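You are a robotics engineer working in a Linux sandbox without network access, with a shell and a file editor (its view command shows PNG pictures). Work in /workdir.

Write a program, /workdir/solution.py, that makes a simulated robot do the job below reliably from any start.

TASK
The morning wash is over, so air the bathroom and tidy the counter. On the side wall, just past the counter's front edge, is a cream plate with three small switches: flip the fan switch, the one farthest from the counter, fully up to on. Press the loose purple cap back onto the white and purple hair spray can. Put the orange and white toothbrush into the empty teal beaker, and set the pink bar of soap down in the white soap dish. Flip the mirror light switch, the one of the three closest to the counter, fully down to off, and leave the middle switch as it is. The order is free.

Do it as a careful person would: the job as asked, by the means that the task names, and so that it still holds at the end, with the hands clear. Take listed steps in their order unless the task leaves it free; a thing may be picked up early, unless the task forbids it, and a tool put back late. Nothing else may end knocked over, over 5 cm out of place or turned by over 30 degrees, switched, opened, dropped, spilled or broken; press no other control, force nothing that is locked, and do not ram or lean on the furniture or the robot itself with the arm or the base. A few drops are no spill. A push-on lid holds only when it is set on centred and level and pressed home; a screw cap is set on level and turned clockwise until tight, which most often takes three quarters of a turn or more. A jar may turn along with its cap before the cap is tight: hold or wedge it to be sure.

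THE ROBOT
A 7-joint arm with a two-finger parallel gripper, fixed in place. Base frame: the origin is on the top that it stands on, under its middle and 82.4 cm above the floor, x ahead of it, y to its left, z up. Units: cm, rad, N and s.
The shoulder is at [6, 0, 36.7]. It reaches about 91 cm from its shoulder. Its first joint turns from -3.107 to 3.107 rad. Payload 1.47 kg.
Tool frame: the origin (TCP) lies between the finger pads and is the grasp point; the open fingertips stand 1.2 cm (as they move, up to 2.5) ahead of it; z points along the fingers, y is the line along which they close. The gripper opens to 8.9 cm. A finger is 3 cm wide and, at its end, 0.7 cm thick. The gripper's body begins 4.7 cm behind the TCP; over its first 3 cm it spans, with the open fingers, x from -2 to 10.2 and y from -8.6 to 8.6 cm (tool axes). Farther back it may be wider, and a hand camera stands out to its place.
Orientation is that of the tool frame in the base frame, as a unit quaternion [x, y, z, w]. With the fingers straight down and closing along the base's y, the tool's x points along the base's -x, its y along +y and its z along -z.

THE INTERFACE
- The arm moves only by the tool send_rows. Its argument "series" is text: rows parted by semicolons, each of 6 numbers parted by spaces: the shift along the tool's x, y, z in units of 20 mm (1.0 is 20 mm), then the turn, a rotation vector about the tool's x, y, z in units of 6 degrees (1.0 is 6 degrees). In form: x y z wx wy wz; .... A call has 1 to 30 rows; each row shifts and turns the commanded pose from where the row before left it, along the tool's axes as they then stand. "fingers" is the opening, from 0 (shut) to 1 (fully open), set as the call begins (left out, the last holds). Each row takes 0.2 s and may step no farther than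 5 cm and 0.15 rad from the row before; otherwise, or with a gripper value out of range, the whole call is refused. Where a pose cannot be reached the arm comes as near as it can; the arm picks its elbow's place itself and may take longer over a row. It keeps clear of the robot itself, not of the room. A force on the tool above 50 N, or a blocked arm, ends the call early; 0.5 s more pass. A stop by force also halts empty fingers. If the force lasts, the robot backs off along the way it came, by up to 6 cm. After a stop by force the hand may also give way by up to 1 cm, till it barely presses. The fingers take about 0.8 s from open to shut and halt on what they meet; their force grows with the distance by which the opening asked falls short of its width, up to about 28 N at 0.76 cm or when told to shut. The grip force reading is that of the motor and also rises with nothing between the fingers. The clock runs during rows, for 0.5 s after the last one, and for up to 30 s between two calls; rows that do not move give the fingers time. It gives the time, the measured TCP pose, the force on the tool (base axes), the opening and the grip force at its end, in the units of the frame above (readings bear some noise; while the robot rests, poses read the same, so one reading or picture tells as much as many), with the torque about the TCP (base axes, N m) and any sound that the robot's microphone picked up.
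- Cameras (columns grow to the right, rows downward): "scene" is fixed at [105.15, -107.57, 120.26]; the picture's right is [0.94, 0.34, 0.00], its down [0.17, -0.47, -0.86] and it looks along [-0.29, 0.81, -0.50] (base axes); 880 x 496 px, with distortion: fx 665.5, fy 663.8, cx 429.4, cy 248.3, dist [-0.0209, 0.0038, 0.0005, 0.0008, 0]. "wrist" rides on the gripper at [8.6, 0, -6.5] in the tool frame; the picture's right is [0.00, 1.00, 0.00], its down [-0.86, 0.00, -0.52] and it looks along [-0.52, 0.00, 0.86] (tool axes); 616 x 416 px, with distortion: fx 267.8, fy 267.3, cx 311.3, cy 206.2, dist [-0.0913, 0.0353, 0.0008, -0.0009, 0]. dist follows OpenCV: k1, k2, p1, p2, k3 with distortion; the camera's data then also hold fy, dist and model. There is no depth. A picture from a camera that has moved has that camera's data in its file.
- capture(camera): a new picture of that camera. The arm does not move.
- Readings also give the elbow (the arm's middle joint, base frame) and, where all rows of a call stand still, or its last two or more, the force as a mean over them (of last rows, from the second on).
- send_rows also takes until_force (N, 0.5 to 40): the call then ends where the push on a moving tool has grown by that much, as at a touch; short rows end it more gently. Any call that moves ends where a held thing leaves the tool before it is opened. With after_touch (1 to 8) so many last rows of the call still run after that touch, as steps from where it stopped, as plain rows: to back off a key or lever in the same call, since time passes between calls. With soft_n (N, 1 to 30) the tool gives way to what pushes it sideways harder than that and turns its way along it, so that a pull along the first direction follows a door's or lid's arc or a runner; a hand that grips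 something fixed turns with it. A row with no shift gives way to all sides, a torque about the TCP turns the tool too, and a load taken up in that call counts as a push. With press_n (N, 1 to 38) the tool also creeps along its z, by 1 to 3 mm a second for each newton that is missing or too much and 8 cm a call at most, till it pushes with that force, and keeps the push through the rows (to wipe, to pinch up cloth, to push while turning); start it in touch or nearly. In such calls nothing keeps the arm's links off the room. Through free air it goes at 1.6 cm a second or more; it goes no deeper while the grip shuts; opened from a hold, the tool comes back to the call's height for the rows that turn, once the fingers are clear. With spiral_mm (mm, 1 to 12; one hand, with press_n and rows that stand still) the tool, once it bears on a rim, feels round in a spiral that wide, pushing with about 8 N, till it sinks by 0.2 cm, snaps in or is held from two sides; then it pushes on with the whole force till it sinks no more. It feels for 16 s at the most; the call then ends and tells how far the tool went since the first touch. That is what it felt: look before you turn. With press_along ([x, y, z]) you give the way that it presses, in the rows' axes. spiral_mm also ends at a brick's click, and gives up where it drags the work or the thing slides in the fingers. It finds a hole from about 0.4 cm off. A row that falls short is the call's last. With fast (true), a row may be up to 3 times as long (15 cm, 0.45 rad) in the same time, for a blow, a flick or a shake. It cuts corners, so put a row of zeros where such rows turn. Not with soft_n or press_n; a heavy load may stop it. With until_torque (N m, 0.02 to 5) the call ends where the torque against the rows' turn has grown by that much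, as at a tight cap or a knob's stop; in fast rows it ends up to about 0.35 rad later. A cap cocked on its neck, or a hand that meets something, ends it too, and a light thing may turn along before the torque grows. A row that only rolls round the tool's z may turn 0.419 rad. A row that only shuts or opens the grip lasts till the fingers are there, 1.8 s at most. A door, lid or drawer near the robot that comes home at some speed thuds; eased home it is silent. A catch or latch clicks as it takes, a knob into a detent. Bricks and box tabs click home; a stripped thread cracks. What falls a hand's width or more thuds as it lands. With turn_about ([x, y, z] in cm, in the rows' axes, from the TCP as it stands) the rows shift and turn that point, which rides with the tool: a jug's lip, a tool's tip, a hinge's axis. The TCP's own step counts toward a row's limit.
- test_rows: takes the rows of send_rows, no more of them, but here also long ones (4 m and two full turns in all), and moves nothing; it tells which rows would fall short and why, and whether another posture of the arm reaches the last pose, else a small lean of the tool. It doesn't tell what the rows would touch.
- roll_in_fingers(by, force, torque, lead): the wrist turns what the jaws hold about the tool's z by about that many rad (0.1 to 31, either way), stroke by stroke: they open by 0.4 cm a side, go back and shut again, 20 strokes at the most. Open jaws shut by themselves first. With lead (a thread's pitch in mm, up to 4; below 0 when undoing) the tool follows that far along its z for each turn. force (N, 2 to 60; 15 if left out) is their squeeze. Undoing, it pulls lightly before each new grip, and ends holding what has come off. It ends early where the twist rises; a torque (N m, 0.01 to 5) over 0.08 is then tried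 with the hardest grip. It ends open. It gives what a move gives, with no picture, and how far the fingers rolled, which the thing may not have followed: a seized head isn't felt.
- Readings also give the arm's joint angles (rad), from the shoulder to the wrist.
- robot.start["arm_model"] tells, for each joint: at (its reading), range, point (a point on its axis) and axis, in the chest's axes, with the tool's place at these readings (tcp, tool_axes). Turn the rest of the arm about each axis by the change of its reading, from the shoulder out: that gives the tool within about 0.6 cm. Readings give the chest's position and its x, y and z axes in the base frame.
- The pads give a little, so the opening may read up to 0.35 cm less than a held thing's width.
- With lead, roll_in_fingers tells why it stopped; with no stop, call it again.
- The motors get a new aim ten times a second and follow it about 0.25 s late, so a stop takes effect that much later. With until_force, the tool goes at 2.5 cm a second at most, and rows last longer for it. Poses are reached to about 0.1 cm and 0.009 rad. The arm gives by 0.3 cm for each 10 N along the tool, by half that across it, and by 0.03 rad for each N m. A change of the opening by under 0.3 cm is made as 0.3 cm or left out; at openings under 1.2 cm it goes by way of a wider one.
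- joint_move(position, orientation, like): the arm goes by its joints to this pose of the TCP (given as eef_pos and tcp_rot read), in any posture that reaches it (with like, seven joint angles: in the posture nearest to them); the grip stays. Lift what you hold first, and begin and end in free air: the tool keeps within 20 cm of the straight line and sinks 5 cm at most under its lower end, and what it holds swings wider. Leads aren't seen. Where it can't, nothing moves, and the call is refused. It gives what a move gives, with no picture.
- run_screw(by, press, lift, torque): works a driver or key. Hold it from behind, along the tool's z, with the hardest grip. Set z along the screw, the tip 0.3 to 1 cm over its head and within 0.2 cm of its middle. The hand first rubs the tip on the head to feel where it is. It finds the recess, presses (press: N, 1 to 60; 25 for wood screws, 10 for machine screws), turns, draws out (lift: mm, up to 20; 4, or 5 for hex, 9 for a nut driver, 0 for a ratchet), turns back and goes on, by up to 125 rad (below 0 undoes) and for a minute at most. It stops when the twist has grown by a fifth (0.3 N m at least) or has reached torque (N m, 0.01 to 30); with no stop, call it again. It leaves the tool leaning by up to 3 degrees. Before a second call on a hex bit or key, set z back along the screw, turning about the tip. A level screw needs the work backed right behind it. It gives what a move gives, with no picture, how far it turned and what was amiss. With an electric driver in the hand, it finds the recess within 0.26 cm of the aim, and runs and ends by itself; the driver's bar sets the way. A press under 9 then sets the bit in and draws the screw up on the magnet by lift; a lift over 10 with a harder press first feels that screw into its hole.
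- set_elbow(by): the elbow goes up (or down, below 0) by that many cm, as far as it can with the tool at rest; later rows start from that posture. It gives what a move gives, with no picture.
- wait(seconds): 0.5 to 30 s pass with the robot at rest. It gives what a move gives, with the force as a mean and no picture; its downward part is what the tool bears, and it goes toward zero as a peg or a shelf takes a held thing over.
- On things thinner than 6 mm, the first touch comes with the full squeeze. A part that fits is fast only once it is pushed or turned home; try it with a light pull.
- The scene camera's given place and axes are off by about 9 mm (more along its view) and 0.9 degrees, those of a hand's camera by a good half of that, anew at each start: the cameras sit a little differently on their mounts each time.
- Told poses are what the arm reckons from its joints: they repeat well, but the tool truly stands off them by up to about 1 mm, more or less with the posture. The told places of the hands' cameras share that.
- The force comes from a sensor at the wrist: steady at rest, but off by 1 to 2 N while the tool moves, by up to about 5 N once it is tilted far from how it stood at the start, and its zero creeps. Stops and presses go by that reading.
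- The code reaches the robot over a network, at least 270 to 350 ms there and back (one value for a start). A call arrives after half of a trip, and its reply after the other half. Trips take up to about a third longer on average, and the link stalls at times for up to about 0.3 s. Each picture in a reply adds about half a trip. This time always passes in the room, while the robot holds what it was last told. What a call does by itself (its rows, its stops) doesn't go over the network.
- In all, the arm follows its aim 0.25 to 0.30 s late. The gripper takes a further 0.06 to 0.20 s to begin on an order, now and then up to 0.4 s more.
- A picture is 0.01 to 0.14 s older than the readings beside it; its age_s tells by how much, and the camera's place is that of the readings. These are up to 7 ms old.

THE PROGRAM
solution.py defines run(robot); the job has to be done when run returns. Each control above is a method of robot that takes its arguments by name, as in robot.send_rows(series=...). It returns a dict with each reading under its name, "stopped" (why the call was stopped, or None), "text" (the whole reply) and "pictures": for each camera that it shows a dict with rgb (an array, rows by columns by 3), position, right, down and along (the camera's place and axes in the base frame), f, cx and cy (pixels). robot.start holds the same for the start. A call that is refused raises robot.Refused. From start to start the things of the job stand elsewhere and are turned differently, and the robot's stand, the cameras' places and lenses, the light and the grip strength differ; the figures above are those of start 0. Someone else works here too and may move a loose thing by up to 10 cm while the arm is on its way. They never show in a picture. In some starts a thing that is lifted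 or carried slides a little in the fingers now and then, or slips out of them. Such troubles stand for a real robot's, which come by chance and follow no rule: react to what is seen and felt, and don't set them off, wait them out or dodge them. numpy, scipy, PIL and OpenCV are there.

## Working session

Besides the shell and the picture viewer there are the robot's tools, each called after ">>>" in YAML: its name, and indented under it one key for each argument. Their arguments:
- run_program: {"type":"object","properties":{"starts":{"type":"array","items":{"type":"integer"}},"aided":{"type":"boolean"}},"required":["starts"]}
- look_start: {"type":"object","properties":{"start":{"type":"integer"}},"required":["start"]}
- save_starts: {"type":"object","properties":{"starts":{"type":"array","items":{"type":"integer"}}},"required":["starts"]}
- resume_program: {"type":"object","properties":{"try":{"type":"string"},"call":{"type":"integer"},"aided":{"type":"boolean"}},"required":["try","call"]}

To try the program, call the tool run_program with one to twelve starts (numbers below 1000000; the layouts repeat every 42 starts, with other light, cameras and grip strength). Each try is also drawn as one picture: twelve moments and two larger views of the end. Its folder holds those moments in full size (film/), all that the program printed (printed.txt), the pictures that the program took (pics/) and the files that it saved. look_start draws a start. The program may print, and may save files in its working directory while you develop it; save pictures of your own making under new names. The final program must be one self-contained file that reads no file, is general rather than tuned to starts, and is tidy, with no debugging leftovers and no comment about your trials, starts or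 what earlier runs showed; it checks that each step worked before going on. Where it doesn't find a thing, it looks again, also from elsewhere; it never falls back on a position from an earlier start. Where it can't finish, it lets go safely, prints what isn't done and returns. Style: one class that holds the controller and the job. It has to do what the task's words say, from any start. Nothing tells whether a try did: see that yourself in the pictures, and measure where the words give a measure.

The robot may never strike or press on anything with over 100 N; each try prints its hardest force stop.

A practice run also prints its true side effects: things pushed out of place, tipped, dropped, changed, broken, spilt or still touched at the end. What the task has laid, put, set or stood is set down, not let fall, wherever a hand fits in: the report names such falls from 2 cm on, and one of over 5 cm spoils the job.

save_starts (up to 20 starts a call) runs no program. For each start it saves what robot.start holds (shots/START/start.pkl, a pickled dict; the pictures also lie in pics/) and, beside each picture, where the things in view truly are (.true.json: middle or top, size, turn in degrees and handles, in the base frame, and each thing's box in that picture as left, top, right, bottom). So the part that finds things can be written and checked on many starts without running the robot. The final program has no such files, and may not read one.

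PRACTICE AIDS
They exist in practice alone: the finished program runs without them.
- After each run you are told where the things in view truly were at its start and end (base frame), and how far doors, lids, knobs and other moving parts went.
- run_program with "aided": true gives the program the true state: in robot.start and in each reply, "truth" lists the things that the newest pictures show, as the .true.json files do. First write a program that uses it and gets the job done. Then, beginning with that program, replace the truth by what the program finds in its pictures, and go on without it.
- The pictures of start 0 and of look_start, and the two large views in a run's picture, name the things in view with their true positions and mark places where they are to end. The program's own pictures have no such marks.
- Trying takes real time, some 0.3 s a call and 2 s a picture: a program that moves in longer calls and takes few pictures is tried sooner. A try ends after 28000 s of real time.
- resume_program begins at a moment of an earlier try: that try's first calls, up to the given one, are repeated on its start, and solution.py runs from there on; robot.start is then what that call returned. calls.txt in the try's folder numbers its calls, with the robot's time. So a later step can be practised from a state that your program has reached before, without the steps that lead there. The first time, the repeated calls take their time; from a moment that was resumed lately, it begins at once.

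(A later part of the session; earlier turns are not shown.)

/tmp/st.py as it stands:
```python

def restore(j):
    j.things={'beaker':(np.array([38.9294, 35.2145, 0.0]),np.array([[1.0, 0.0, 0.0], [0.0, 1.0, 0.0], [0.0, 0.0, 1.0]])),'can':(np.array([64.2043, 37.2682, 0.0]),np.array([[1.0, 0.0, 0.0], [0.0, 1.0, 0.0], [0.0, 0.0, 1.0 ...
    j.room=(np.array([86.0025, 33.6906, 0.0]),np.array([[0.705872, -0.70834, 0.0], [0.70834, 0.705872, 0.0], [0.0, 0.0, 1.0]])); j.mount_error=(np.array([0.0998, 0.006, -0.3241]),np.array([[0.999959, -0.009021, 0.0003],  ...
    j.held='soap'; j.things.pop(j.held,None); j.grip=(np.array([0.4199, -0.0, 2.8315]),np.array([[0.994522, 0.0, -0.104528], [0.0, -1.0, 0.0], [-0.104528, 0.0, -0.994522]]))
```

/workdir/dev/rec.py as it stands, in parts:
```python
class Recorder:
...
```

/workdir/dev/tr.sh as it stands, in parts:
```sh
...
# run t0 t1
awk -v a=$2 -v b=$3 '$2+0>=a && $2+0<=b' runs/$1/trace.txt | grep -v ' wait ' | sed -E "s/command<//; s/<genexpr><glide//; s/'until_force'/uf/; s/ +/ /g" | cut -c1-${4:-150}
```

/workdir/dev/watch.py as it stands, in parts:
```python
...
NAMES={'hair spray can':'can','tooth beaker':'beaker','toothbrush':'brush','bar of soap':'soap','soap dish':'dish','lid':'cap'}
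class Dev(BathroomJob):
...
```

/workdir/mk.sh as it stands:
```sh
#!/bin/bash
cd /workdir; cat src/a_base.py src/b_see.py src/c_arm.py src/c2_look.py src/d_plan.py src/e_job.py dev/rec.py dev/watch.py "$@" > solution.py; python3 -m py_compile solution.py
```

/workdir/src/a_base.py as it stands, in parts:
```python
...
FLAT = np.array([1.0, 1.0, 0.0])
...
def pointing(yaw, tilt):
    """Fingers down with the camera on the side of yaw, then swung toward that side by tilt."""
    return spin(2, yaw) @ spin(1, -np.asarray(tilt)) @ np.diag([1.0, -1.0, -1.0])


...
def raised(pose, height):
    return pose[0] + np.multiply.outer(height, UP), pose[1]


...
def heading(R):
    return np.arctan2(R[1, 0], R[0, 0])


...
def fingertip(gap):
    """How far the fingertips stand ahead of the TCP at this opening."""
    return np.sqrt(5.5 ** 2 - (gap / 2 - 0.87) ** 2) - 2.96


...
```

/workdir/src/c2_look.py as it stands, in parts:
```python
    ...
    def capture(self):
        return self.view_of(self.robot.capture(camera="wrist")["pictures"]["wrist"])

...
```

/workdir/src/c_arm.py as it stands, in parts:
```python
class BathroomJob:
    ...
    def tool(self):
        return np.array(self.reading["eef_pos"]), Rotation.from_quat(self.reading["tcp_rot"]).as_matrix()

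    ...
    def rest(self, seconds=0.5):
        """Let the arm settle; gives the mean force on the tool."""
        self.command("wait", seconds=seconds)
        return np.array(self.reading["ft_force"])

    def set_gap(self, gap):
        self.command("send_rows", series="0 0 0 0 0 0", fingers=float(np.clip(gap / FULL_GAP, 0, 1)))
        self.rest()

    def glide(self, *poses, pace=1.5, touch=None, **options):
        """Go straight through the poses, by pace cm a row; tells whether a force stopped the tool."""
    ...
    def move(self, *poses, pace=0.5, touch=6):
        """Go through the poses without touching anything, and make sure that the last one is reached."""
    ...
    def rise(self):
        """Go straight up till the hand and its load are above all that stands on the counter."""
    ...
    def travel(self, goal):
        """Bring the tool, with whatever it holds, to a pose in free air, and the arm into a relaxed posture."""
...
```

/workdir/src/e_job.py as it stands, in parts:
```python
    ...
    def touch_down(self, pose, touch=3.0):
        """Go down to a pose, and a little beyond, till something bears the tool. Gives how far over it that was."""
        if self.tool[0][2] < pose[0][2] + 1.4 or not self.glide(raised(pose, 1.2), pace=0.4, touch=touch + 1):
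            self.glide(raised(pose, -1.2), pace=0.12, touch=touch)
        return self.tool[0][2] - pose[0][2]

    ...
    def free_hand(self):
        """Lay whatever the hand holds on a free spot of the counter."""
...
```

```bash
cd /workdir; cat > /tmp/x.py <<'E'

def run(robot):
    j=Dev(Recorder(robot)); restore(j); j.rest()
    p0,R0=j.tool
    j.rise(); j.free_hand(); j.set_gap(4.6)
    dish=j.things['dish']; 
    yaw=heading(dish[1]); yaw+=np.pi*(np.cos(yaw-heading(R0))<0)
    for tilt in (-6,0,-20):
        R=pointing(yaw,np.radians(tilt)); out=[]
        def pose(h): 
            p=dish[0]*FLAT-R[:,2]*FLAT*2.1; p[2]=h+fingertip(5.9)*np.cos(np.radians(tilt))+1.5*abs(np.sin(np.radians(tilt))); return p,R
        if tilt==-6: j.travel(raised(pose(2),19))
        j.glide(raised(pose(2),3))
        for h in (2.25,2.05,1.85,1.65,1.45,1.25):
            j.move(pose(h)); z=j.tool[0][2]-pose(0)[0][2]
            j.set_gap(7.6); out.append('%.2f:%.2f F%.1f'%(z,j.gap,j.reading['ft_force'][2])); j.set_gap(4.6); out[-1]+=' (%.2f)'%j.gap
        print(tilt,out)
        j.glide(raised(j.tool,3))
E
./mk.sh /tmp/st.py /tmp/x.py
```

```text
(no output)
```

>>> resume_program:
  try: "034_start28"
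  call: 119
  aided: true

```text
start 28: the program crashed; ended at 335 s after 65 calls; force stops 0; side effects: soap dish is still touched; picture: runs/036_start28/film.png
truly, at the start (base frame, cm): fan switch middle [88.4, 29.6, 32.0], turned to -26.0 degrees (shut -26.0, open 26.0); hair spray can middle [64.1, 37.3, 7.7], turned 131.0 degrees; toothbrush middle [51.2, 36.8, 0.8], turned 119.0 degrees; tooth beaker middle [39.0, 35.2, 5.0], turned -72.0 degrees; bar of soap middle [28.9, 10.2, 1.5], turned -166.0 degrees; soap dish middle [29.0, 27.6, 1.2], turned 45.0 degrees; mirror light switch middle [81.9, 36.1, 33.2], turned to 26.0 degrees (shut -26.0, open 26.0)
truly, at the end (base frame, cm): fan switch middle [88.4, 29.6, 33.2], turned to 26.0 degrees (shut -26.0, open 26.0); hair spray can middle [64.1, 37.3, 7.7], turned 131.0 degrees; toothbrush middle [51.2, 36.8, 0.8], turned 119.0 degrees; tooth beaker middle [39.0, 35.2, 5.0], turned -72.0 degrees; bar of soap middle [40.7, 19.5, 1.5], turned -160.0 degrees; soap dish middle [29.1, 27.1, 1.2], turned 44.0 degrees; mirror light switch middle [81.9, 36.1, 32.0], turned to -26.0 degrees (shut -26.0, open 26.0); hairbrush middle [20.4, 34.0, 2.0], turned 49.0 degrees; hair dryer middle [7.8, 45.4, 2.6], turned -9.0 degrees; top right drawer middle [41.0, 45.2, -15.2], slid to 0.0 (shut 0.0, open 42.0); lid middle [47.4, 51.6, 2.1], turned 45.0 degrees; hair dryer cord middle [27.9, 61.2, 1.8]; comb middle [-6.0, 23.0, 0.2], turned 38.0 degrees; middle right drawer middle [41.2, 45.0, -35.2], slid to 0.0 (shut 0.0, open 42.0); multivitamin bottle middle [-15.5, 32.5, 4.8], turned 45.0 degrees
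truly, parts that move: fan switch turns from -26 (shut) to 26 (open) degrees: -26 at the start, -26 to 26 on the way, 26 at the end; mirror light switch turns from -26 (shut) to 26 (open) degrees: 26 at the start, -26 to 26 on the way, -26 at the end; top right drawer slides from 0 (shut) to 420 (open) mm: 0 at the start, 0 to 0 on the way, 0 at the end; middle right drawer slides from 0 (shut) to 420 (open) mm: 0 at the start, 0 to 0 on the way, 0 at the end; right cupboard door turns from 0 (shut) to 105 (open) degrees: 0 at the start, 0 to 0 on the way, 0 at the end
Traceback (most recent call last):
  File "solution.py", line 1400, in run
    j.move(pose(h)); z=j.tool[0][2]-pose(0)[0][2]
    ~~~~~~^^^^^^^^^
  File "solution.py", line 502, in move
    raise Setback("the hand met something on its way" if stopped else "the arm fell short of its aim")
<run_path>.Setback: the hand met something on its way
```

```bash
cd /workdir; grep -v " wait " runs/036_start28/trace.txt | tail -22 | sed -E 's/q\[[^]]*\]//; s/command<//; s/<genexpr><glide//' | cut -c1-150;  tail -3 runs/036_start28/trace.txt | cut -c1-200
```

```text
24 273  send  p[40.46 19.63 21.39]  F[-0.4  0.1 -0.2] g6.01 
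26 276 set_gap<run send {'fingers': 0.5168539325842696} p[40.46 19.63 21.37]  F[-0.3  0.  -0.1] g4.61 
28 279 swing<travel join [ 0.91 -0.14 -0.28  2.47 -0.15  0.83 -0.79] p[38.12 21.59 23.8 ]  F[-0.2  0.   0.2] g4.61 
29 281 swing<travel join [ 1.3  -0.29 -0.56  2.56 -0.33  0.79 -1.72] p[34.49 24.4  24.62]  F[-0.1  0.2  0. ] g4.61 
30 284 swing<travel join [ 1.69 -0.44 -0.83  2.65 -0.5   0.75 -2.66] p[28.86 27.47 23.24]  F[-0.2  0.1  0. ] g4.61 
32 288  send  p[28.84 27.55  7.33]  F[-0.5  0.4 -0.1] g4.61 
34 291  send {'until_force': 6} p[28.93 27.43  4.56]  F[-0.3  0.3  0.2] g4.61 
36 294 set_gap<run send {'fingers': 0.8539325842696629} p[28.91 27.43  4.57]  F[-0.3  0.2  0. ] g7.60 
38 297 set_gap<run send {'fingers': 0.5168539325842696} p[28.91 27.43  4.57]  F[-0.4  0.2  0. ] g4.61 
40 299  send {'until_force': 6} p[28.95 27.44  4.37]  F[-0.1  0.1  0.1] g4.61 
42 302 set_gap<run send {'fingers': 0.8539325842696629} p[28.9  27.47  4.31]  F[-0.2  0.   0.1] g7.60 
44 305 set_gap<run send {'fingers': 0.5168539325842696} p[28.86 27.45  4.37]  F[-0.3  0.  -0.1] g4.61 
46 308  send {'until_force': 6} p[28.97 27.51  4.06]  F[-0.3  0.1  0.1] g4.61 
48 310 set_gap<run send {'fingers': 0.8539325842696629} p[28.96 27.51  4.09]  F[-0.8 -0.3  0.4] g7.63 
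50 314 set_gap<run send {'fingers': 0.5168539325842696} p[28.97 27.52  4.11]  F[-0.4  0.   0. ] g4.57 
52 316  send {'until_force': 6} p[28.89 27.49  3.92]  F[-0.4  0.1 -0.5] g4.57 
54 319 set_gap<run send {'fingers': 0.8539325842696629} p[28.77 27.39  3.88]  F[-0.8 -0.2 -0.6] g7.60 
56 322 set_gap<run send {'fingers': 0.5168539325842696} p[28.86 27.44  3.91]  F[-0.2  0.1  0.1] g4.64 
58 324  send {'until_force': 6} p[28.86 27.48  3.72]  F[-0.3  0.1  0. ] g4.64 
60 327 set_gap<run send {'fingers': 0.8539325842696629} p[28.86 27.49  3.74]  F[-0.2  0.3  0.2] g7.70 
62 330 set_gap<run send {'fingers': 0.5168539325842696} p[28.84 27.6   3.9 ]  F[-1.1  1.3  4.3] g4.61 
64 333  send {'until_force': 6} p[28.84 27.5   3.9 ]  F[-0.8 -1.1  3.1] g4.57 stopped in row 1: the force on the tool changed by as much as was aske
63 332 command<rest<set_gap wait  p[28.84 27.6   3.9 ] q[ 0.85  0.41 -0.05  2.68 -0.36 -0.06 -2.74] F[-1.1  1.1  4.4] g4.61 
64 333 command<<genexpr><glide send {'until_force': 6} p[28.84 27.5   3.9 ] q[ 0.84  0.41 -0.04  2.68 -0.37 -0.06 -2.74] F[-0.8 -1.1  3.1] g4.57 stopped in row 1: the force on the tool changed by as m
65 334 command<rest<glide wait  p[28.85 27.54  3.94] q[ 0.87  0.41 -0.07  2.68 -0.36 -0.05 -2.73] F[-0.8 -0.5  1.3] g4.57 
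```

```bash
cd /workdir; cat > /tmp/x.py <<'E'

def run(robot):
    j=Dev(Recorder(robot)); restore(j); j.rest()
    p0,R0=j.tool
    j.rise(); j.free_hand(); j.set_gap(4.6)
    dish=j.things['dish']; 
    yaw=heading(dish[1]); yaw+=np.pi*(np.cos(yaw-heading(R0))<0)
    first=True
    for tilt,h in ((-6,2.0),(-6,1.8),(-20,1.75),(-6,1.6),(-20,1.5),(-20,1.3),(-6,1.4)):
        R=pointing(yaw,np.radians(tilt)); out=[]
        def pose(h): 
            p=dish[0]*FLAT-R[:,2]*FLAT*2.1; p[2]=h+fingertip(5.9)*np.cos(np.radians(tilt))+1.5*abs(np.sin(np.radians(tilt))); return p,R
        if first: j.travel(raised(pose(2),19)); first=False
        j.glide(raised(pose(2),1))
        j.move(pose(h)); z=j.tool[0][2]-pose(0)[0][2]
        for g in (5.45,5.8,6.15,6.5,6.85,7.2):
            j.set_gap(g); F=j.reading['ft_force'][2]; out.append('%.2f F%.1f'%(j.gap,F))
            if abs(F)>.9 or j.gap<g-.1: break
        j.set_gap(4.6)
        print(tilt,'%.2f'%z,out,flush=True)
        j.glide(raised(j.tool,1))
E
./mk.sh /tmp/st.py /tmp/x.py
```

```text
(no output)
```

>>> resume_program:
  try: "034_start28"
  call: 119
  aided: true

```text
start 28: the program ran to its end; ended at 485 s after 171 calls; force stops 0; side effects: none; picture: runs/037_start28/film.png
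truly, at the start (base frame, cm): fan switch middle [88.4, 29.6, 32.0], turned to -26.0 degrees (shut -26.0, open 26.0); hair spray can middle [64.1, 37.3, 7.7], turned 131.0 degrees; toothbrush middle [51.2, 36.8, 0.8], turned 119.0 degrees; tooth beaker middle [39.0, 35.2, 5.0], turned -72.0 degrees; bar of soap middle [28.9, 10.2, 1.5], turned -166.0 degrees; soap dish middle [29.0, 27.6, 1.2], turned 45.0 degrees; mirror light switch middle [81.9, 36.1, 33.2], turned to 26.0 degrees (shut -26.0, open 26.0)
truly, at the end (base frame, cm): fan switch middle [88.4, 29.6, 33.2], turned to 26.0 degrees (shut -26.0, open 26.0); hair spray can middle [64.1, 37.3, 7.7], turned 131.0 degrees; toothbrush middle [51.2, 36.8, 0.8], turned 119.0 degrees; tooth beaker middle [39.0, 35.2, 5.0], turned -72.0 degrees; bar of soap middle [40.9, 19.8, 1.5], turned -160.0 degrees; soap dish middle [28.4, 27.6, 1.2], turned 46.0 degrees; mirror light switch middle [81.9, 36.1, 32.0], turned to -26.0 degrees (shut -26.0, open 26.0); hairbrush middle [20.4, 34.0, 2.0], turned 49.0 degrees; hair dryer middle [7.8, 45.4, 2.6], turned -9.0 degrees; top right drawer middle [41.0, 45.2, -15.2], slid to 0.0 (shut 0.0, open 42.0); lid middle [47.4, 51.6, 2.1], turned 45.0 degrees; hair dryer cord middle [27.9, 61.2, 1.8]; comb middle [-6.0, 23.0, 0.2], turned 38.0 degrees; multivitamin bottle middle [-15.5, 32.5, 4.8], turned 45.0 degrees; lid middle [-15.5, 32.5, 9.1], turned 45.0 degrees
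truly, parts that move: fan switch turns from -26 (shut) to 26 (open) degrees: -26 at the start, -26 to 26 on the way, 26 at the end; mirror light switch turns from -26 (shut) to 26 (open) degrees: 26 at the start, -26 to 26 on the way, -26 at the end; top right drawer slides from 0 (shut) to 420 (open) mm: 0 at the start, 0 to 0 on the way, 0 at the end; middle right drawer slides from 0 (shut) to 420 (open) mm: 0 at the start, 0 to 0 on the way, 0 at the end; right cupboard door turns from 0 (shut) to 105 (open) degrees: 0 at the start, 0 to 0 on the way, 0 at the end
-6 1.99 ['5.47 F0.1', '5.80 F0.1', '6.19 F0.0', '6.48 F0.1', '6.84 F0.2', '7.20 F1.2']
-6 1.79 ['5.40 F-0.1', '5.80 F-0.1', '6.12 F-0.1', '6.52 F-0.1', '6.77 F-0.3', '7.13 F-0.5']
-20 1.75 ['5.40 F-0.1', '5.80 F-0.1', '6.12 F-0.2', '6.52 F0.0', '6.77 F-0.5', '7.13 F-0.8']
-6 1.61 ['5.44 F0.1', '5.83 F0.1', '6.12 F0.1', '6.48 F0.3', '6.84 F-0.6', '7.20 F-0.6']
-20 1.53 ['5.47 F-0.1', '5.76 F-0.1', '6.16 F-0.2', '6.41 F0.0', '6.77 F-0.8', '7.13 F-0.9']
-20 1.27 ['5.40 F0.1', '5.80 F0.0', '6.16 F0.1', '6.44 F-0.7', '6.80 F-0.1', '7.24 F-0.8']
-6 1.44 ['5.36 F0.3', '5.72 F-0.3', '6.12 F-0.1', '6.48 F-0.4', '6.84 F-0.6', '7.27 F-0.7']
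```

```bash
cd /workdir; ls runs/035_start28/pics runs/035_start28/film; python3 - <<'E'
import cv2,glob
f=sorted(glob.glob('/workdir/runs/035_start28/pics/*wrist.png'))[-3:]
c=[cv2.resize(cv2.imread(n)[130:400,190:430],None,fx=2.5,fy=2.5,interpolation=cv2.INTER_CUBIC) for n in f]
cv2.imwrite('/workdir/view/a.png',cv2.convertScaleAbs(cv2.hconcat(c),alpha=1.6))
E
cat runs/035_start28/trace.txt | cut -c1-200
```

```text
runs/035_start28/film:
00_0s.png
01_20s.png
02_34s.png
03_66s.png
04_83s.png
05_97s.png
06_115s.png
07_130s.png
08_158s.png
09_186s.png
10_207s.png
11_236s.png

runs/035_start28/pics:
149_wrist.json
149_wrist.png
152_wrist.json
152_wrist.png
156_wrist.json
156_wrist.png
1 227 command<rest<run wait  p[28.99 27.6   3.76] q[ 0.85  0.42 -0.06  2.67 -0.41 -0.05 -2.72] F[-0.2  0.3  0. ] g5.40 
2 show<run<<module> capture 
3 230 command<set_gap<run send {'fingers': 0.6685393258426966} p[28.95 27.7   3.68] q[ 0.86  0.42 -0.06  2.67 -0.41 -0.05 -2.72] F[-0.5 -0.2 -1.7] g5.76 
4 231 command<rest<set_gap wait  p[28.96 27.72  3.68] q[ 0.85  0.42 -0.06  2.67 -0.41 -0.05 -2.72] F[-0.3  0.4 -1.8] g5.76 
5 show<run<<module> capture 
6 234 command<<genexpr><glide send  p[29.01 27.63  5.27] q[ 0.8   0.35 -0.01  2.68 -0.41  0.   -2.73] F[-0.3  0.3 -3. ] g5.76 
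7 235 command<rest<glide wait  p[29.01 27.63  5.3 ] q[ 0.8   0.35 -0.    2.68 -0.41  0.   -2.73] F[-0.3  0.3 -2.9] g5.76 
8 show<run<<module> capture 
```

View /workdir/view/a.png

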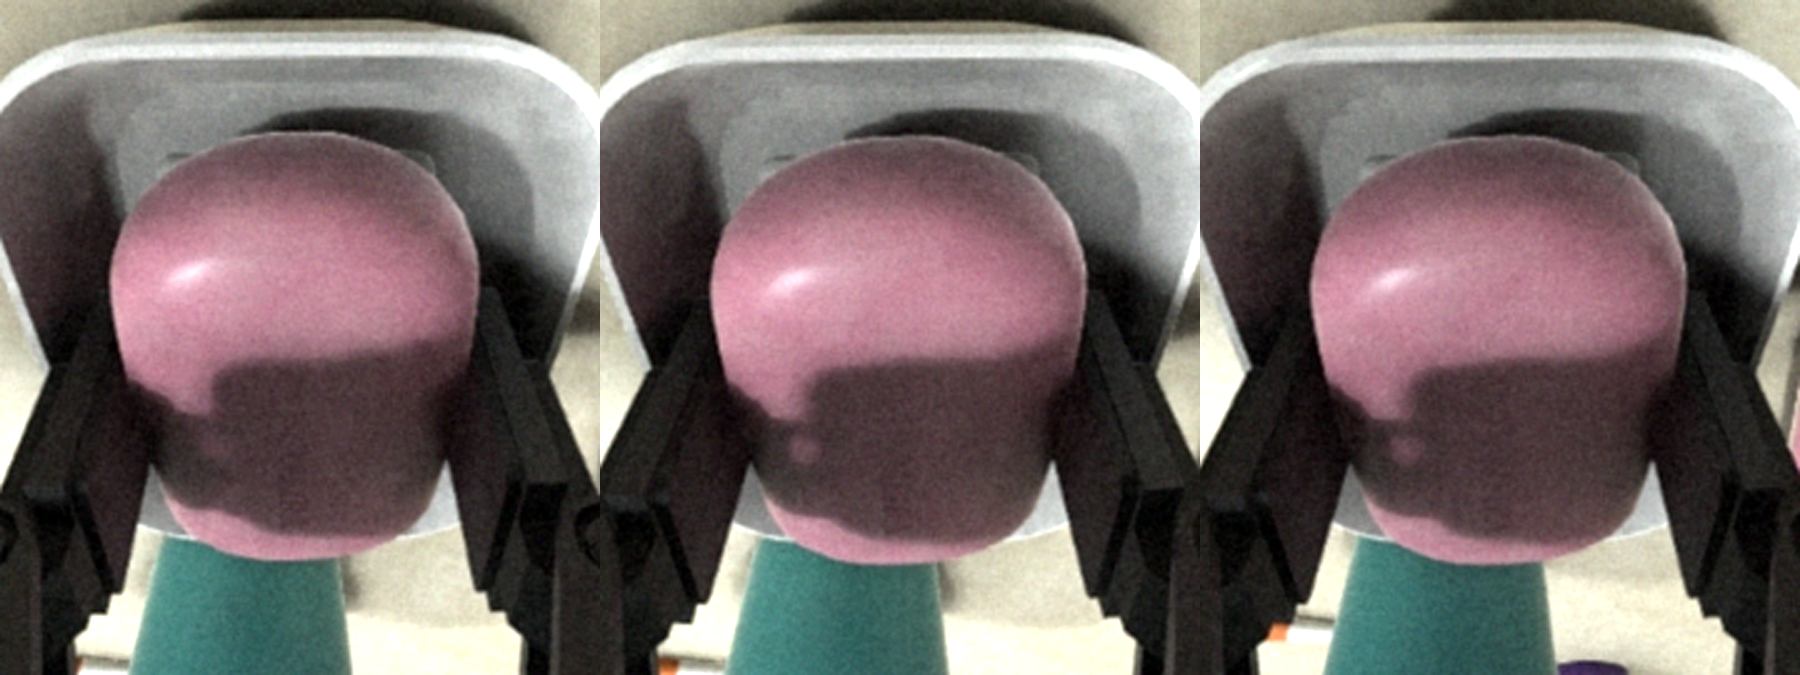

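```bash
cd /workdir; cat > /tmp/x.py <<'E'

def run(robot):
    j=Dev(Recorder(robot)); restore(j); j.rest()
    def show(w):
        r=j.robot.capture(camera='wrist'); T={NAMES.get(t['name']):t for t in r['truth']}
        print(w,j.tool[0],'g%.2f'%j.gap,np.array(j.reading['ft_force']),j.reading['gripper_force'],[(k,T[k]['centre'],T[k]['tilt'],T[k]['yaw']) for k in('soap','dish') if k in T])
    j.held=None
    j.glide(raised(j.tool,.4),pace=.2); show('lift')
    j.set_gap(6.1); show('open')
    j.glide(raised(j.tool,1.6),pace=.3); show('up')
E
./mk.sh /tmp/st.py /tmp/x.py
```

```text
(no output)
```

>>> resume_program:
  try: "034_start28"
  call: 119
  aided: true

```text
start 28: the program ran to its end; ended at 238 s after 10 calls; force stops 0; side effects: none; picture: runs/038_start28/film.png
truly, at the start (base frame, cm): fan switch middle [88.4, 29.6, 32.0], turned to -26.0 degrees (shut -26.0, open 26.0); hair spray can middle [64.1, 37.3, 7.7], turned 131.0 degrees; toothbrush middle [51.2, 36.8, 0.8], turned 119.0 degrees; tooth beaker middle [39.0, 35.2, 5.0], turned -72.0 degrees; bar of soap middle [28.9, 10.2, 1.5], turned -166.0 degrees; soap dish middle [29.0, 27.6, 1.2], turned 45.0 degrees; mirror light switch middle [81.9, 36.1, 33.2], turned to 26.0 degrees (shut -26.0, open 26.0)
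truly, at the end (base frame, cm): fan switch middle [88.4, 29.6, 33.2], turned to 26.0 degrees (shut -26.0, open 26.0); hair spray can middle [64.1, 37.3, 7.7], turned 131.0 degrees; toothbrush middle [51.2, 36.8, 0.8], turned 119.0 degrees; tooth beaker middle [39.0, 35.2, 5.0], turned -72.0 degrees; bar of soap middle [28.9, 27.5, 2.5], turned 45.0 degrees; soap dish middle [29.0, 27.6, 1.2], turned 45.0 degrees; mirror light switch middle [81.9, 36.1, 32.0], turned to -26.0 degrees (shut -26.0, open 26.0); hairbrush middle [20.4, 34.0, 2.0], turned 49.0 degrees; hair dryer middle [7.8, 45.4, 2.6], turned -9.0 degrees; top right drawer middle [41.0, 45.2, -15.2], slid to 0.0 (shut 0.0, open 42.0); lid middle [47.4, 51.6, 2.1], turned 45.0 degrees; hair dryer cord middle [27.9, 61.2, 1.8]; comb middle [-6.0, 23.0, 0.2], turned 38.0 degrees; multivitamin bottle middle [-15.5, 32.5, 4.8], turned 45.0 degrees; lid middle [-15.5, 32.5, 9.1], turned 45.0 degrees
truly, parts that move: fan switch turns from -26 (shut) to 26 (open) degrees: -26 at the start, -26 to 26 on the way, 26 at the end; mirror light switch turns from -26 (shut) to 26 (open) degrees: 26 at the start, -26 to 26 on the way, -26 at the end; top right drawer slides from 0 (shut) to 420 (open) mm: 0 at the start, 0 to 0 on the way, 0 at the end; middle right drawer slides from 0 (shut) to 420 (open) mm: 0 at the start, 0 to 0 on the way, 0 at the end
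lift [28.94 27.65  4.07] g5.36 [-0.4  0.2 -1.1] 26.0 [('soap', [28.8, 27.6, 2.8], 4, 45.0), ('dish', [29.0, 27.6, 1.2], 0, 45.0)]
open [28.94 27.65  4.07] g6.08 [-0.4  0.1 -0.2] 0.0 [('soap', [28.9, 27.5, 2.5], 11, 45.0), ('dish', [29.0, 27.6, 1.2], 0, 45.0)]
up [28.93 27.66  5.77] g6.12 [-0.3  0.  -0.2] 0.1 [('soap', [28.9, 27.5, 2.5], 11, 45.0), ('dish', [29.0, 27.6, 1.2], 0, 45.0)]
```

```bash
cd /workdir; cat > /tmp/x.py <<'E'

def run(robot):
    j=Dev(Recorder(robot)); restore(j); j.rest()
    def show(w):
        r=j.robot.capture(camera='wrist'); T={NAMES.get(t['name']):t for t in r['truth']}
        print(w,j.tool[0],'g%.2f'%j.gap,np.array(j.reading['ft_force']),j.reading['gripper_force'],[(k,T[k]['centre'],T[k]['tilt'],T[k]['yaw']) for k in('soap','dish') if k in T])
    j.held=None
    p=j.tool
    j.set_gap(5.95); show('open')
    j.glide(raised(j.tool,1.6),pace=.3); show('up')
    j.touch_down(p); show('down')
    j.set_gap(0); show('shut')
    j.glide(raised(j.tool,.9),pace=.3); show('lift')
    j.set_gap(6.1); show('open')
    j.glide(raised(j.tool,1.6),pace=.3); show('up')
E
./mk.sh /tmp/st.py /tmp/x.py
```

```text
(no output)
```

>>> resume_program:
  try: "034_start28"
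  call: 119
  aided: true

```text
start 28: the program ran to its end; ended at 256 s after 24 calls; force stops 0; side effects: none; picture: runs/039_start28/film.png
truly, at the start (base frame, cm): fan switch middle [88.4, 29.6, 32.0], turned to -26.0 degrees (shut -26.0, open 26.0); hair spray can middle [64.1, 37.3, 7.7], turned 131.0 degrees; toothbrush middle [51.2, 36.8, 0.8], turned 119.0 degrees; tooth beaker middle [39.0, 35.2, 5.0], turned -72.0 degrees; bar of soap middle [28.9, 10.2, 1.5], turned -166.0 degrees; soap dish middle [29.0, 27.6, 1.2], turned 45.0 degrees; mirror light switch middle [81.9, 36.1, 33.2], turned to 26.0 degrees (shut -26.0, open 26.0)
truly, at the end (base frame, cm): fan switch middle [88.4, 29.6, 33.2], turned to 26.0 degrees (shut -26.0, open 26.0); hair spray can middle [64.1, 37.3, 7.7], turned 131.0 degrees; toothbrush middle [51.2, 36.8, 0.8], turned 119.0 degrees; tooth beaker middle [39.0, 35.2, 5.0], turned -72.0 degrees; bar of soap middle [29.0, 27.5, 2.4], turned 45.0 degrees; soap dish middle [29.0, 27.6, 1.2], turned 45.0 degrees; mirror light switch middle [81.9, 36.1, 32.0], turned to -26.0 degrees (shut -26.0, open 26.0); hairbrush middle [20.4, 34.0, 2.0], turned 49.0 degrees; hair dryer middle [7.8, 45.4, 2.6], turned -9.0 degrees; top right drawer middle [41.0, 45.2, -15.2], slid to 0.0 (shut 0.0, open 42.0); lid middle [47.4, 51.6, 2.1], turned 45.0 degrees; hair dryer cord middle [27.9, 61.2, 1.8]; comb middle [-6.0, 23.0, 0.2], turned 38.0 degrees; soap refill bottle middle [-6.0, 41.4, 9.8], turned 39.0 degrees; multivitamin bottle middle [-15.5, 32.5, 4.8], turned 45.0 degrees; lid middle [-15.5, 32.5, 9.1], turned 45.0 degrees
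truly, parts that move: fan switch turns from -26 (shut) to 26 (open) degrees: -26 at the start, -26 to 26 on the way, 26 at the end; mirror light switch turns from -26 (shut) to 26 (open) degrees: 26 at the start, -26 to 26 on the way, -26 at the end; top right drawer slides from 0 (shut) to 420 (open) mm: 0 at the start, 0 to 0 on the way, 0 at the end; middle right drawer slides from 0 (shut) to 420 (open) mm: 0 at the start, 0 to 0 on the way, 0 at the end
open [28.96 27.71  3.65] g5.76 [-0.3  0.2 -2.1] 0.0 [('soap', [28.8, 27.7, 2.5], 4, 45.0), ('dish', [28.9, 27.7, 1.2], 0, 45.0)]
up [28.95 27.67  5.28] g5.76 [-0.4  0.1 -2.9] 0.0 [('soap', [28.8, 27.6, 4.1], 4, 45.0), ('dish', [28.9, 27.7, 2.8], 0, 45.0)]
down [29.07 27.61  3.7 ] g5.80 [0. 0. 0.] 0.0 [('soap', [28.9, 27.6, 2.5], 4, 45.0), ('dish', [29.0, 27.6, 1.2], 0, 45.0)]
shut [29.05 27.63  3.74] g5.36 [-0.1  0.4  0.3] 26.0 [('soap', [28.9, 27.5, 2.5], 4, 46.0), ('dish', [29.0, 27.6, 1.2], 0, 45.0)]
lift [29.   27.62  4.58] g5.36 [-0.6  0.2 -1.1] 26.1 [('soap', [28.9, 27.5, 3.3], 4, 46.0), ('dish', [29.0, 27.6, 1.2], 0, 45.0)]
open [29.   27.62  4.57] g6.12 [-0.6  0.3 -0.1] 0.1 [('soap', [29.0, 27.5, 2.4], 0, 45.0), ('dish', [29.0, 27.6, 1.2], 0, 45.0)]
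up [29.02 27.56  6.23] g6.08 [-0.3  0.1 -0.3] 0.0 [('soap', [29.0, 27.5, 2.4], 0, 45.0), ('dish', [29.0, 27.6, 1.2], 0, 45.0)]
```

```bash
cd /workdir; grep -B4 -A2 REFUSED runs/034_start35/trace.txt | sed -E 's/command<//; s/<genexpr><glide//; s/ +/ /g' | cut -c1-330 | head -40; grep -h REFUSED runs/03[34]_*/trace.txt | wc -l
```

```text
80 155 set_gap<take send {'fingers': 0.8089887640449438} p[71.57 26.58 32.33] q[ 0.63 0.99 -0.26 1.77 0.22 -1.31 0.13] F[2.7 0. 0.5] g7.20 
81 156 rest<set_gap wait p[71.57 26.58 32.34] q[ 0.63 0.99 -0.26 1.77 0.22 -1.31 0.13] F[2.6 0. 0.6] g7.20 
82 158 swing<travel join [ 0.07 0.52 0.06 2.09 -0.76 -1.16 0.17] p[64.16 24.73 41.54] q[ 0.06 0.52 0.08 2.09 -0.76 -1.16 0.16] F[2.3 0.1 0.2] g7.16 
83 161 swing<travel join [-0.5 0.06 0.39 2.4 -1.74 -1.02 0.2 ] p[43.64 20.79 36.86] q[-0.42 0.05 0.31 2.41 -1.73 -1.02 0.19] F[0.8 0.2 0.2] g7.16 
- 161 REFUSED joint_move [-1.06 -0.41 0.72 2.72 -2.72 -0.87 0.24] [22.44 -0.06 21.86] it found no way there; nothing moved
84 163 swing<swing join [-0.74 -0.18 0.52 2.57 -2.23 -0.95 0.22] p[33.27 12.84 28.31] q[-0.68 -0.17 0.45 2.57 -2.23 -0.94 0.21] F[0.2 0.2 0.1] g7.16 
- 163 REFUSED joint_move [-1.06 -0.41 0.72 2.72 -2.72 -0.87 0.24] [22.44 -0.06 21.86] it found no way there; nothing moved
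85 164 swing<swing join [-0.87 -0.29 0.59 2.65 -2.48 -0.91 0.23] p[28.05 6.9 24.45] q[-0.84 -0.28 0.56 2.65 -2.48 -0.9 0.23] F[-0.2 -0.2 0. ] g7.16 
- 164 REFUSED joint_move [-1.06 -0.41 0.72 2.72 -2.72 -0.87 0.24] [22.44 -0.06 21.86] it found no way there; nothing moved
86 166 swing<swing join [-0.95 -0.34 0.64 2.68 -2.6 -0.89 0.24] p[25.27 3.54 22.93] q[-0.93 -0.34 0.62 2.68 -2.61 -0.88 0.24] F[-0.1 -0.2 0. ] g7.16 
- 166 REFUSED joint_move [-1.06 -0.41 0.72 2.72 -2.72 -0.87 0.24] [22.44 -0.06 21.86] it found no way there; nothing moved
87 168 swing<swing join [-0.99 -0.37 0.67 2.7 -2.67 -0.88 0.24] p[23.89 1.76 22.31] q[-0.95 -0.35 0.64 2.7 -2.68 -0.87 0.27] F[-0.2 -0.1 0.3] g7.16 
- 168 REFUSED joint_move [-1.06 -0.41 0.72 2.72 -2.72 -0.87 0.24] [22.44 -0.06 21.86] it found no way there; nothing moved
88 169 set_gap<take send {'fingers': 0.8089887640449438} p[23.9 1.77 22.3 ] q[-0.95 -0.35 0.64 2.7 -2.69 -0.87 0.27] F[-0.3 -0.3 0.1] g7.16 
89 170 rest<set_gap wait p[23.9 1.77 22.3 ] q[-0.95 -0.35 0.64 2.7 -2.69 -0.87 0.27] F[-0.3 -0.2 -0.1] g7.16 
--
114 217 rest<glide wait p[22.36 -0.27 5.93] q[ 2.97 -0.25 -2.91 2.78 2.87 -0.12 -1.91] F[-0.2 0. -1.2] g5.49 
115 221 send p[22.37 -0.4 22. ] q[ 0.83 -0.5 -0.66 2.76 2.77 -0.82 -1.73] F[-0.6 -0.3 -0.9] g5.49 
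116 222 rest<glide wait p[22.39 -0.39 22.04] q[ 0.83 -0.5 -0.66 2.76 2.77 -0.83 -1.73] F[-0.3 -0.2 -1.2] g5.49 
117 224 swing<travel join [ 0.86 -0.42 -0.45 2.7 1.84 -0.29 -1.12] p[45.1 4.71 28.19] q[ 0.87 -0.42 -0.45 2.71 1.8 -0.3 -1.08] F[ 0.2 0.4 -1.4] g5.49 
- 224 REFUSED joint_move [ 0.88 -0.33 -0.24 2.65 0.91 0.24 -0.51] [42.27 26.92 30.81] it found no way there; nothing moved
118 226 swing<swing join [ 0.88 -0.37 -0.35 2.68 1.36 -0.03 -0.8 ] p[47.35 16.6 31.44] q[ 0.86 -0.37 -0.33 2.67 1.41 -0.02 -0.84] F[ 0.4 0.3 -1.1] g5.49 
119 228 swing<swing join [ 0.88 -0.33 -0.24 2.65 0.91 0.24 -0.51] p[42.21 26.96 30.73] q[ 0.88 -0.33 -0.23 2.65 0.93 0.24 -0.52] F[ 0.1 0.1 -1.6] g5.49 
13
```

```bash
cd /workdir; grep -E "rim|off|weight|held cap" runs/034_start23/notes.txt | cut -c1-150; t=$(grep -m1 " rim" runs/034_start23/notes.txt | cut -d' ' -f1); awk -v a=$((t-14)) -v b=$((t+75)) '$2+0>=a && $2+0<=b' runs/034_start23/trace.txt | grep -E "press_n|bear_down|seat_cap" | sed -E 's/q\[[^]]*\]//; s/command<//; s/<genexpr><glide//' | cut -c1-170
```

```text
222 off 0.03
283 T held cap [-0.08 -0.13 -0.05] -0.26
287 T held cap [-0.11 -0.08 -0.23] -0.26
305 rim 1.34 [ 1.34  1.41 -0.  ]
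323 rim 1.33 [-inf -inf  nan]
340 rim 1.35 [ 0.5   1.51 -0.  ]
356 rim 1.3 [-0.95  0.3   0.  ]
373 off -0.19
383 weight 1.7
516 off 0.38
164 295 rest<seat_cap wait  p[51.   31.98 20.79]  F[-0.1  0.   0. ] g4.51 
167 302  send {'press_n': 5.5} p[51.03 32.02 17.61]  F[-0.9 -0.1  4.8] g4.72 
169 305 rest<bear_down wait  p[51.03 32.02 17.61]  F[-1.  -0.2  4.8] g4.72 
174 312 rest<seat_cap wait  p[51.22 32.24 18.67]  F[-0.3 -0.2  0. ] g4.72 
179 320  send {'press_n': 5.5} p[51.27 32.3  17.59]  F[-0.8 -0.2  4.9] g4.72 
181 323 rest<bear_down wait  p[51.17 32.23 17.23]  F[0.  0.4 0. ] g4.72 
186 331 rest<seat_cap wait  p[51.08 31.98 18.65]  F[-0.2  0.   0.1] g4.72 
189 337  send {'press_n': 5.5} p[51.11 32.13 17.59]  F[-1.5 -0.1  6.3] g4.72 
191 340 rest<bear_down wait  p[51.12 32.12 17.59]  F[-1.3 -0.1  6.3] g4.72 
196 348 rest<seat_cap wait  p[51.16 32.27 18.61]  F[-0.4  0.  -0.2] g4.72 
199 353  send {'press_n': 5.5} p[51.19 32.41 16.09]  F[-1.5  0.6  6.7] g4.72 
201 356 rest<bear_down wait  p[51.2  32.42 16.09]  F[-1.4  0.7  6.4] g4.72 
206 365 rest<seat_cap wait  p[50.89 32.3  18.62]  F[-0.2  0.  -0.3] g4.72 
```

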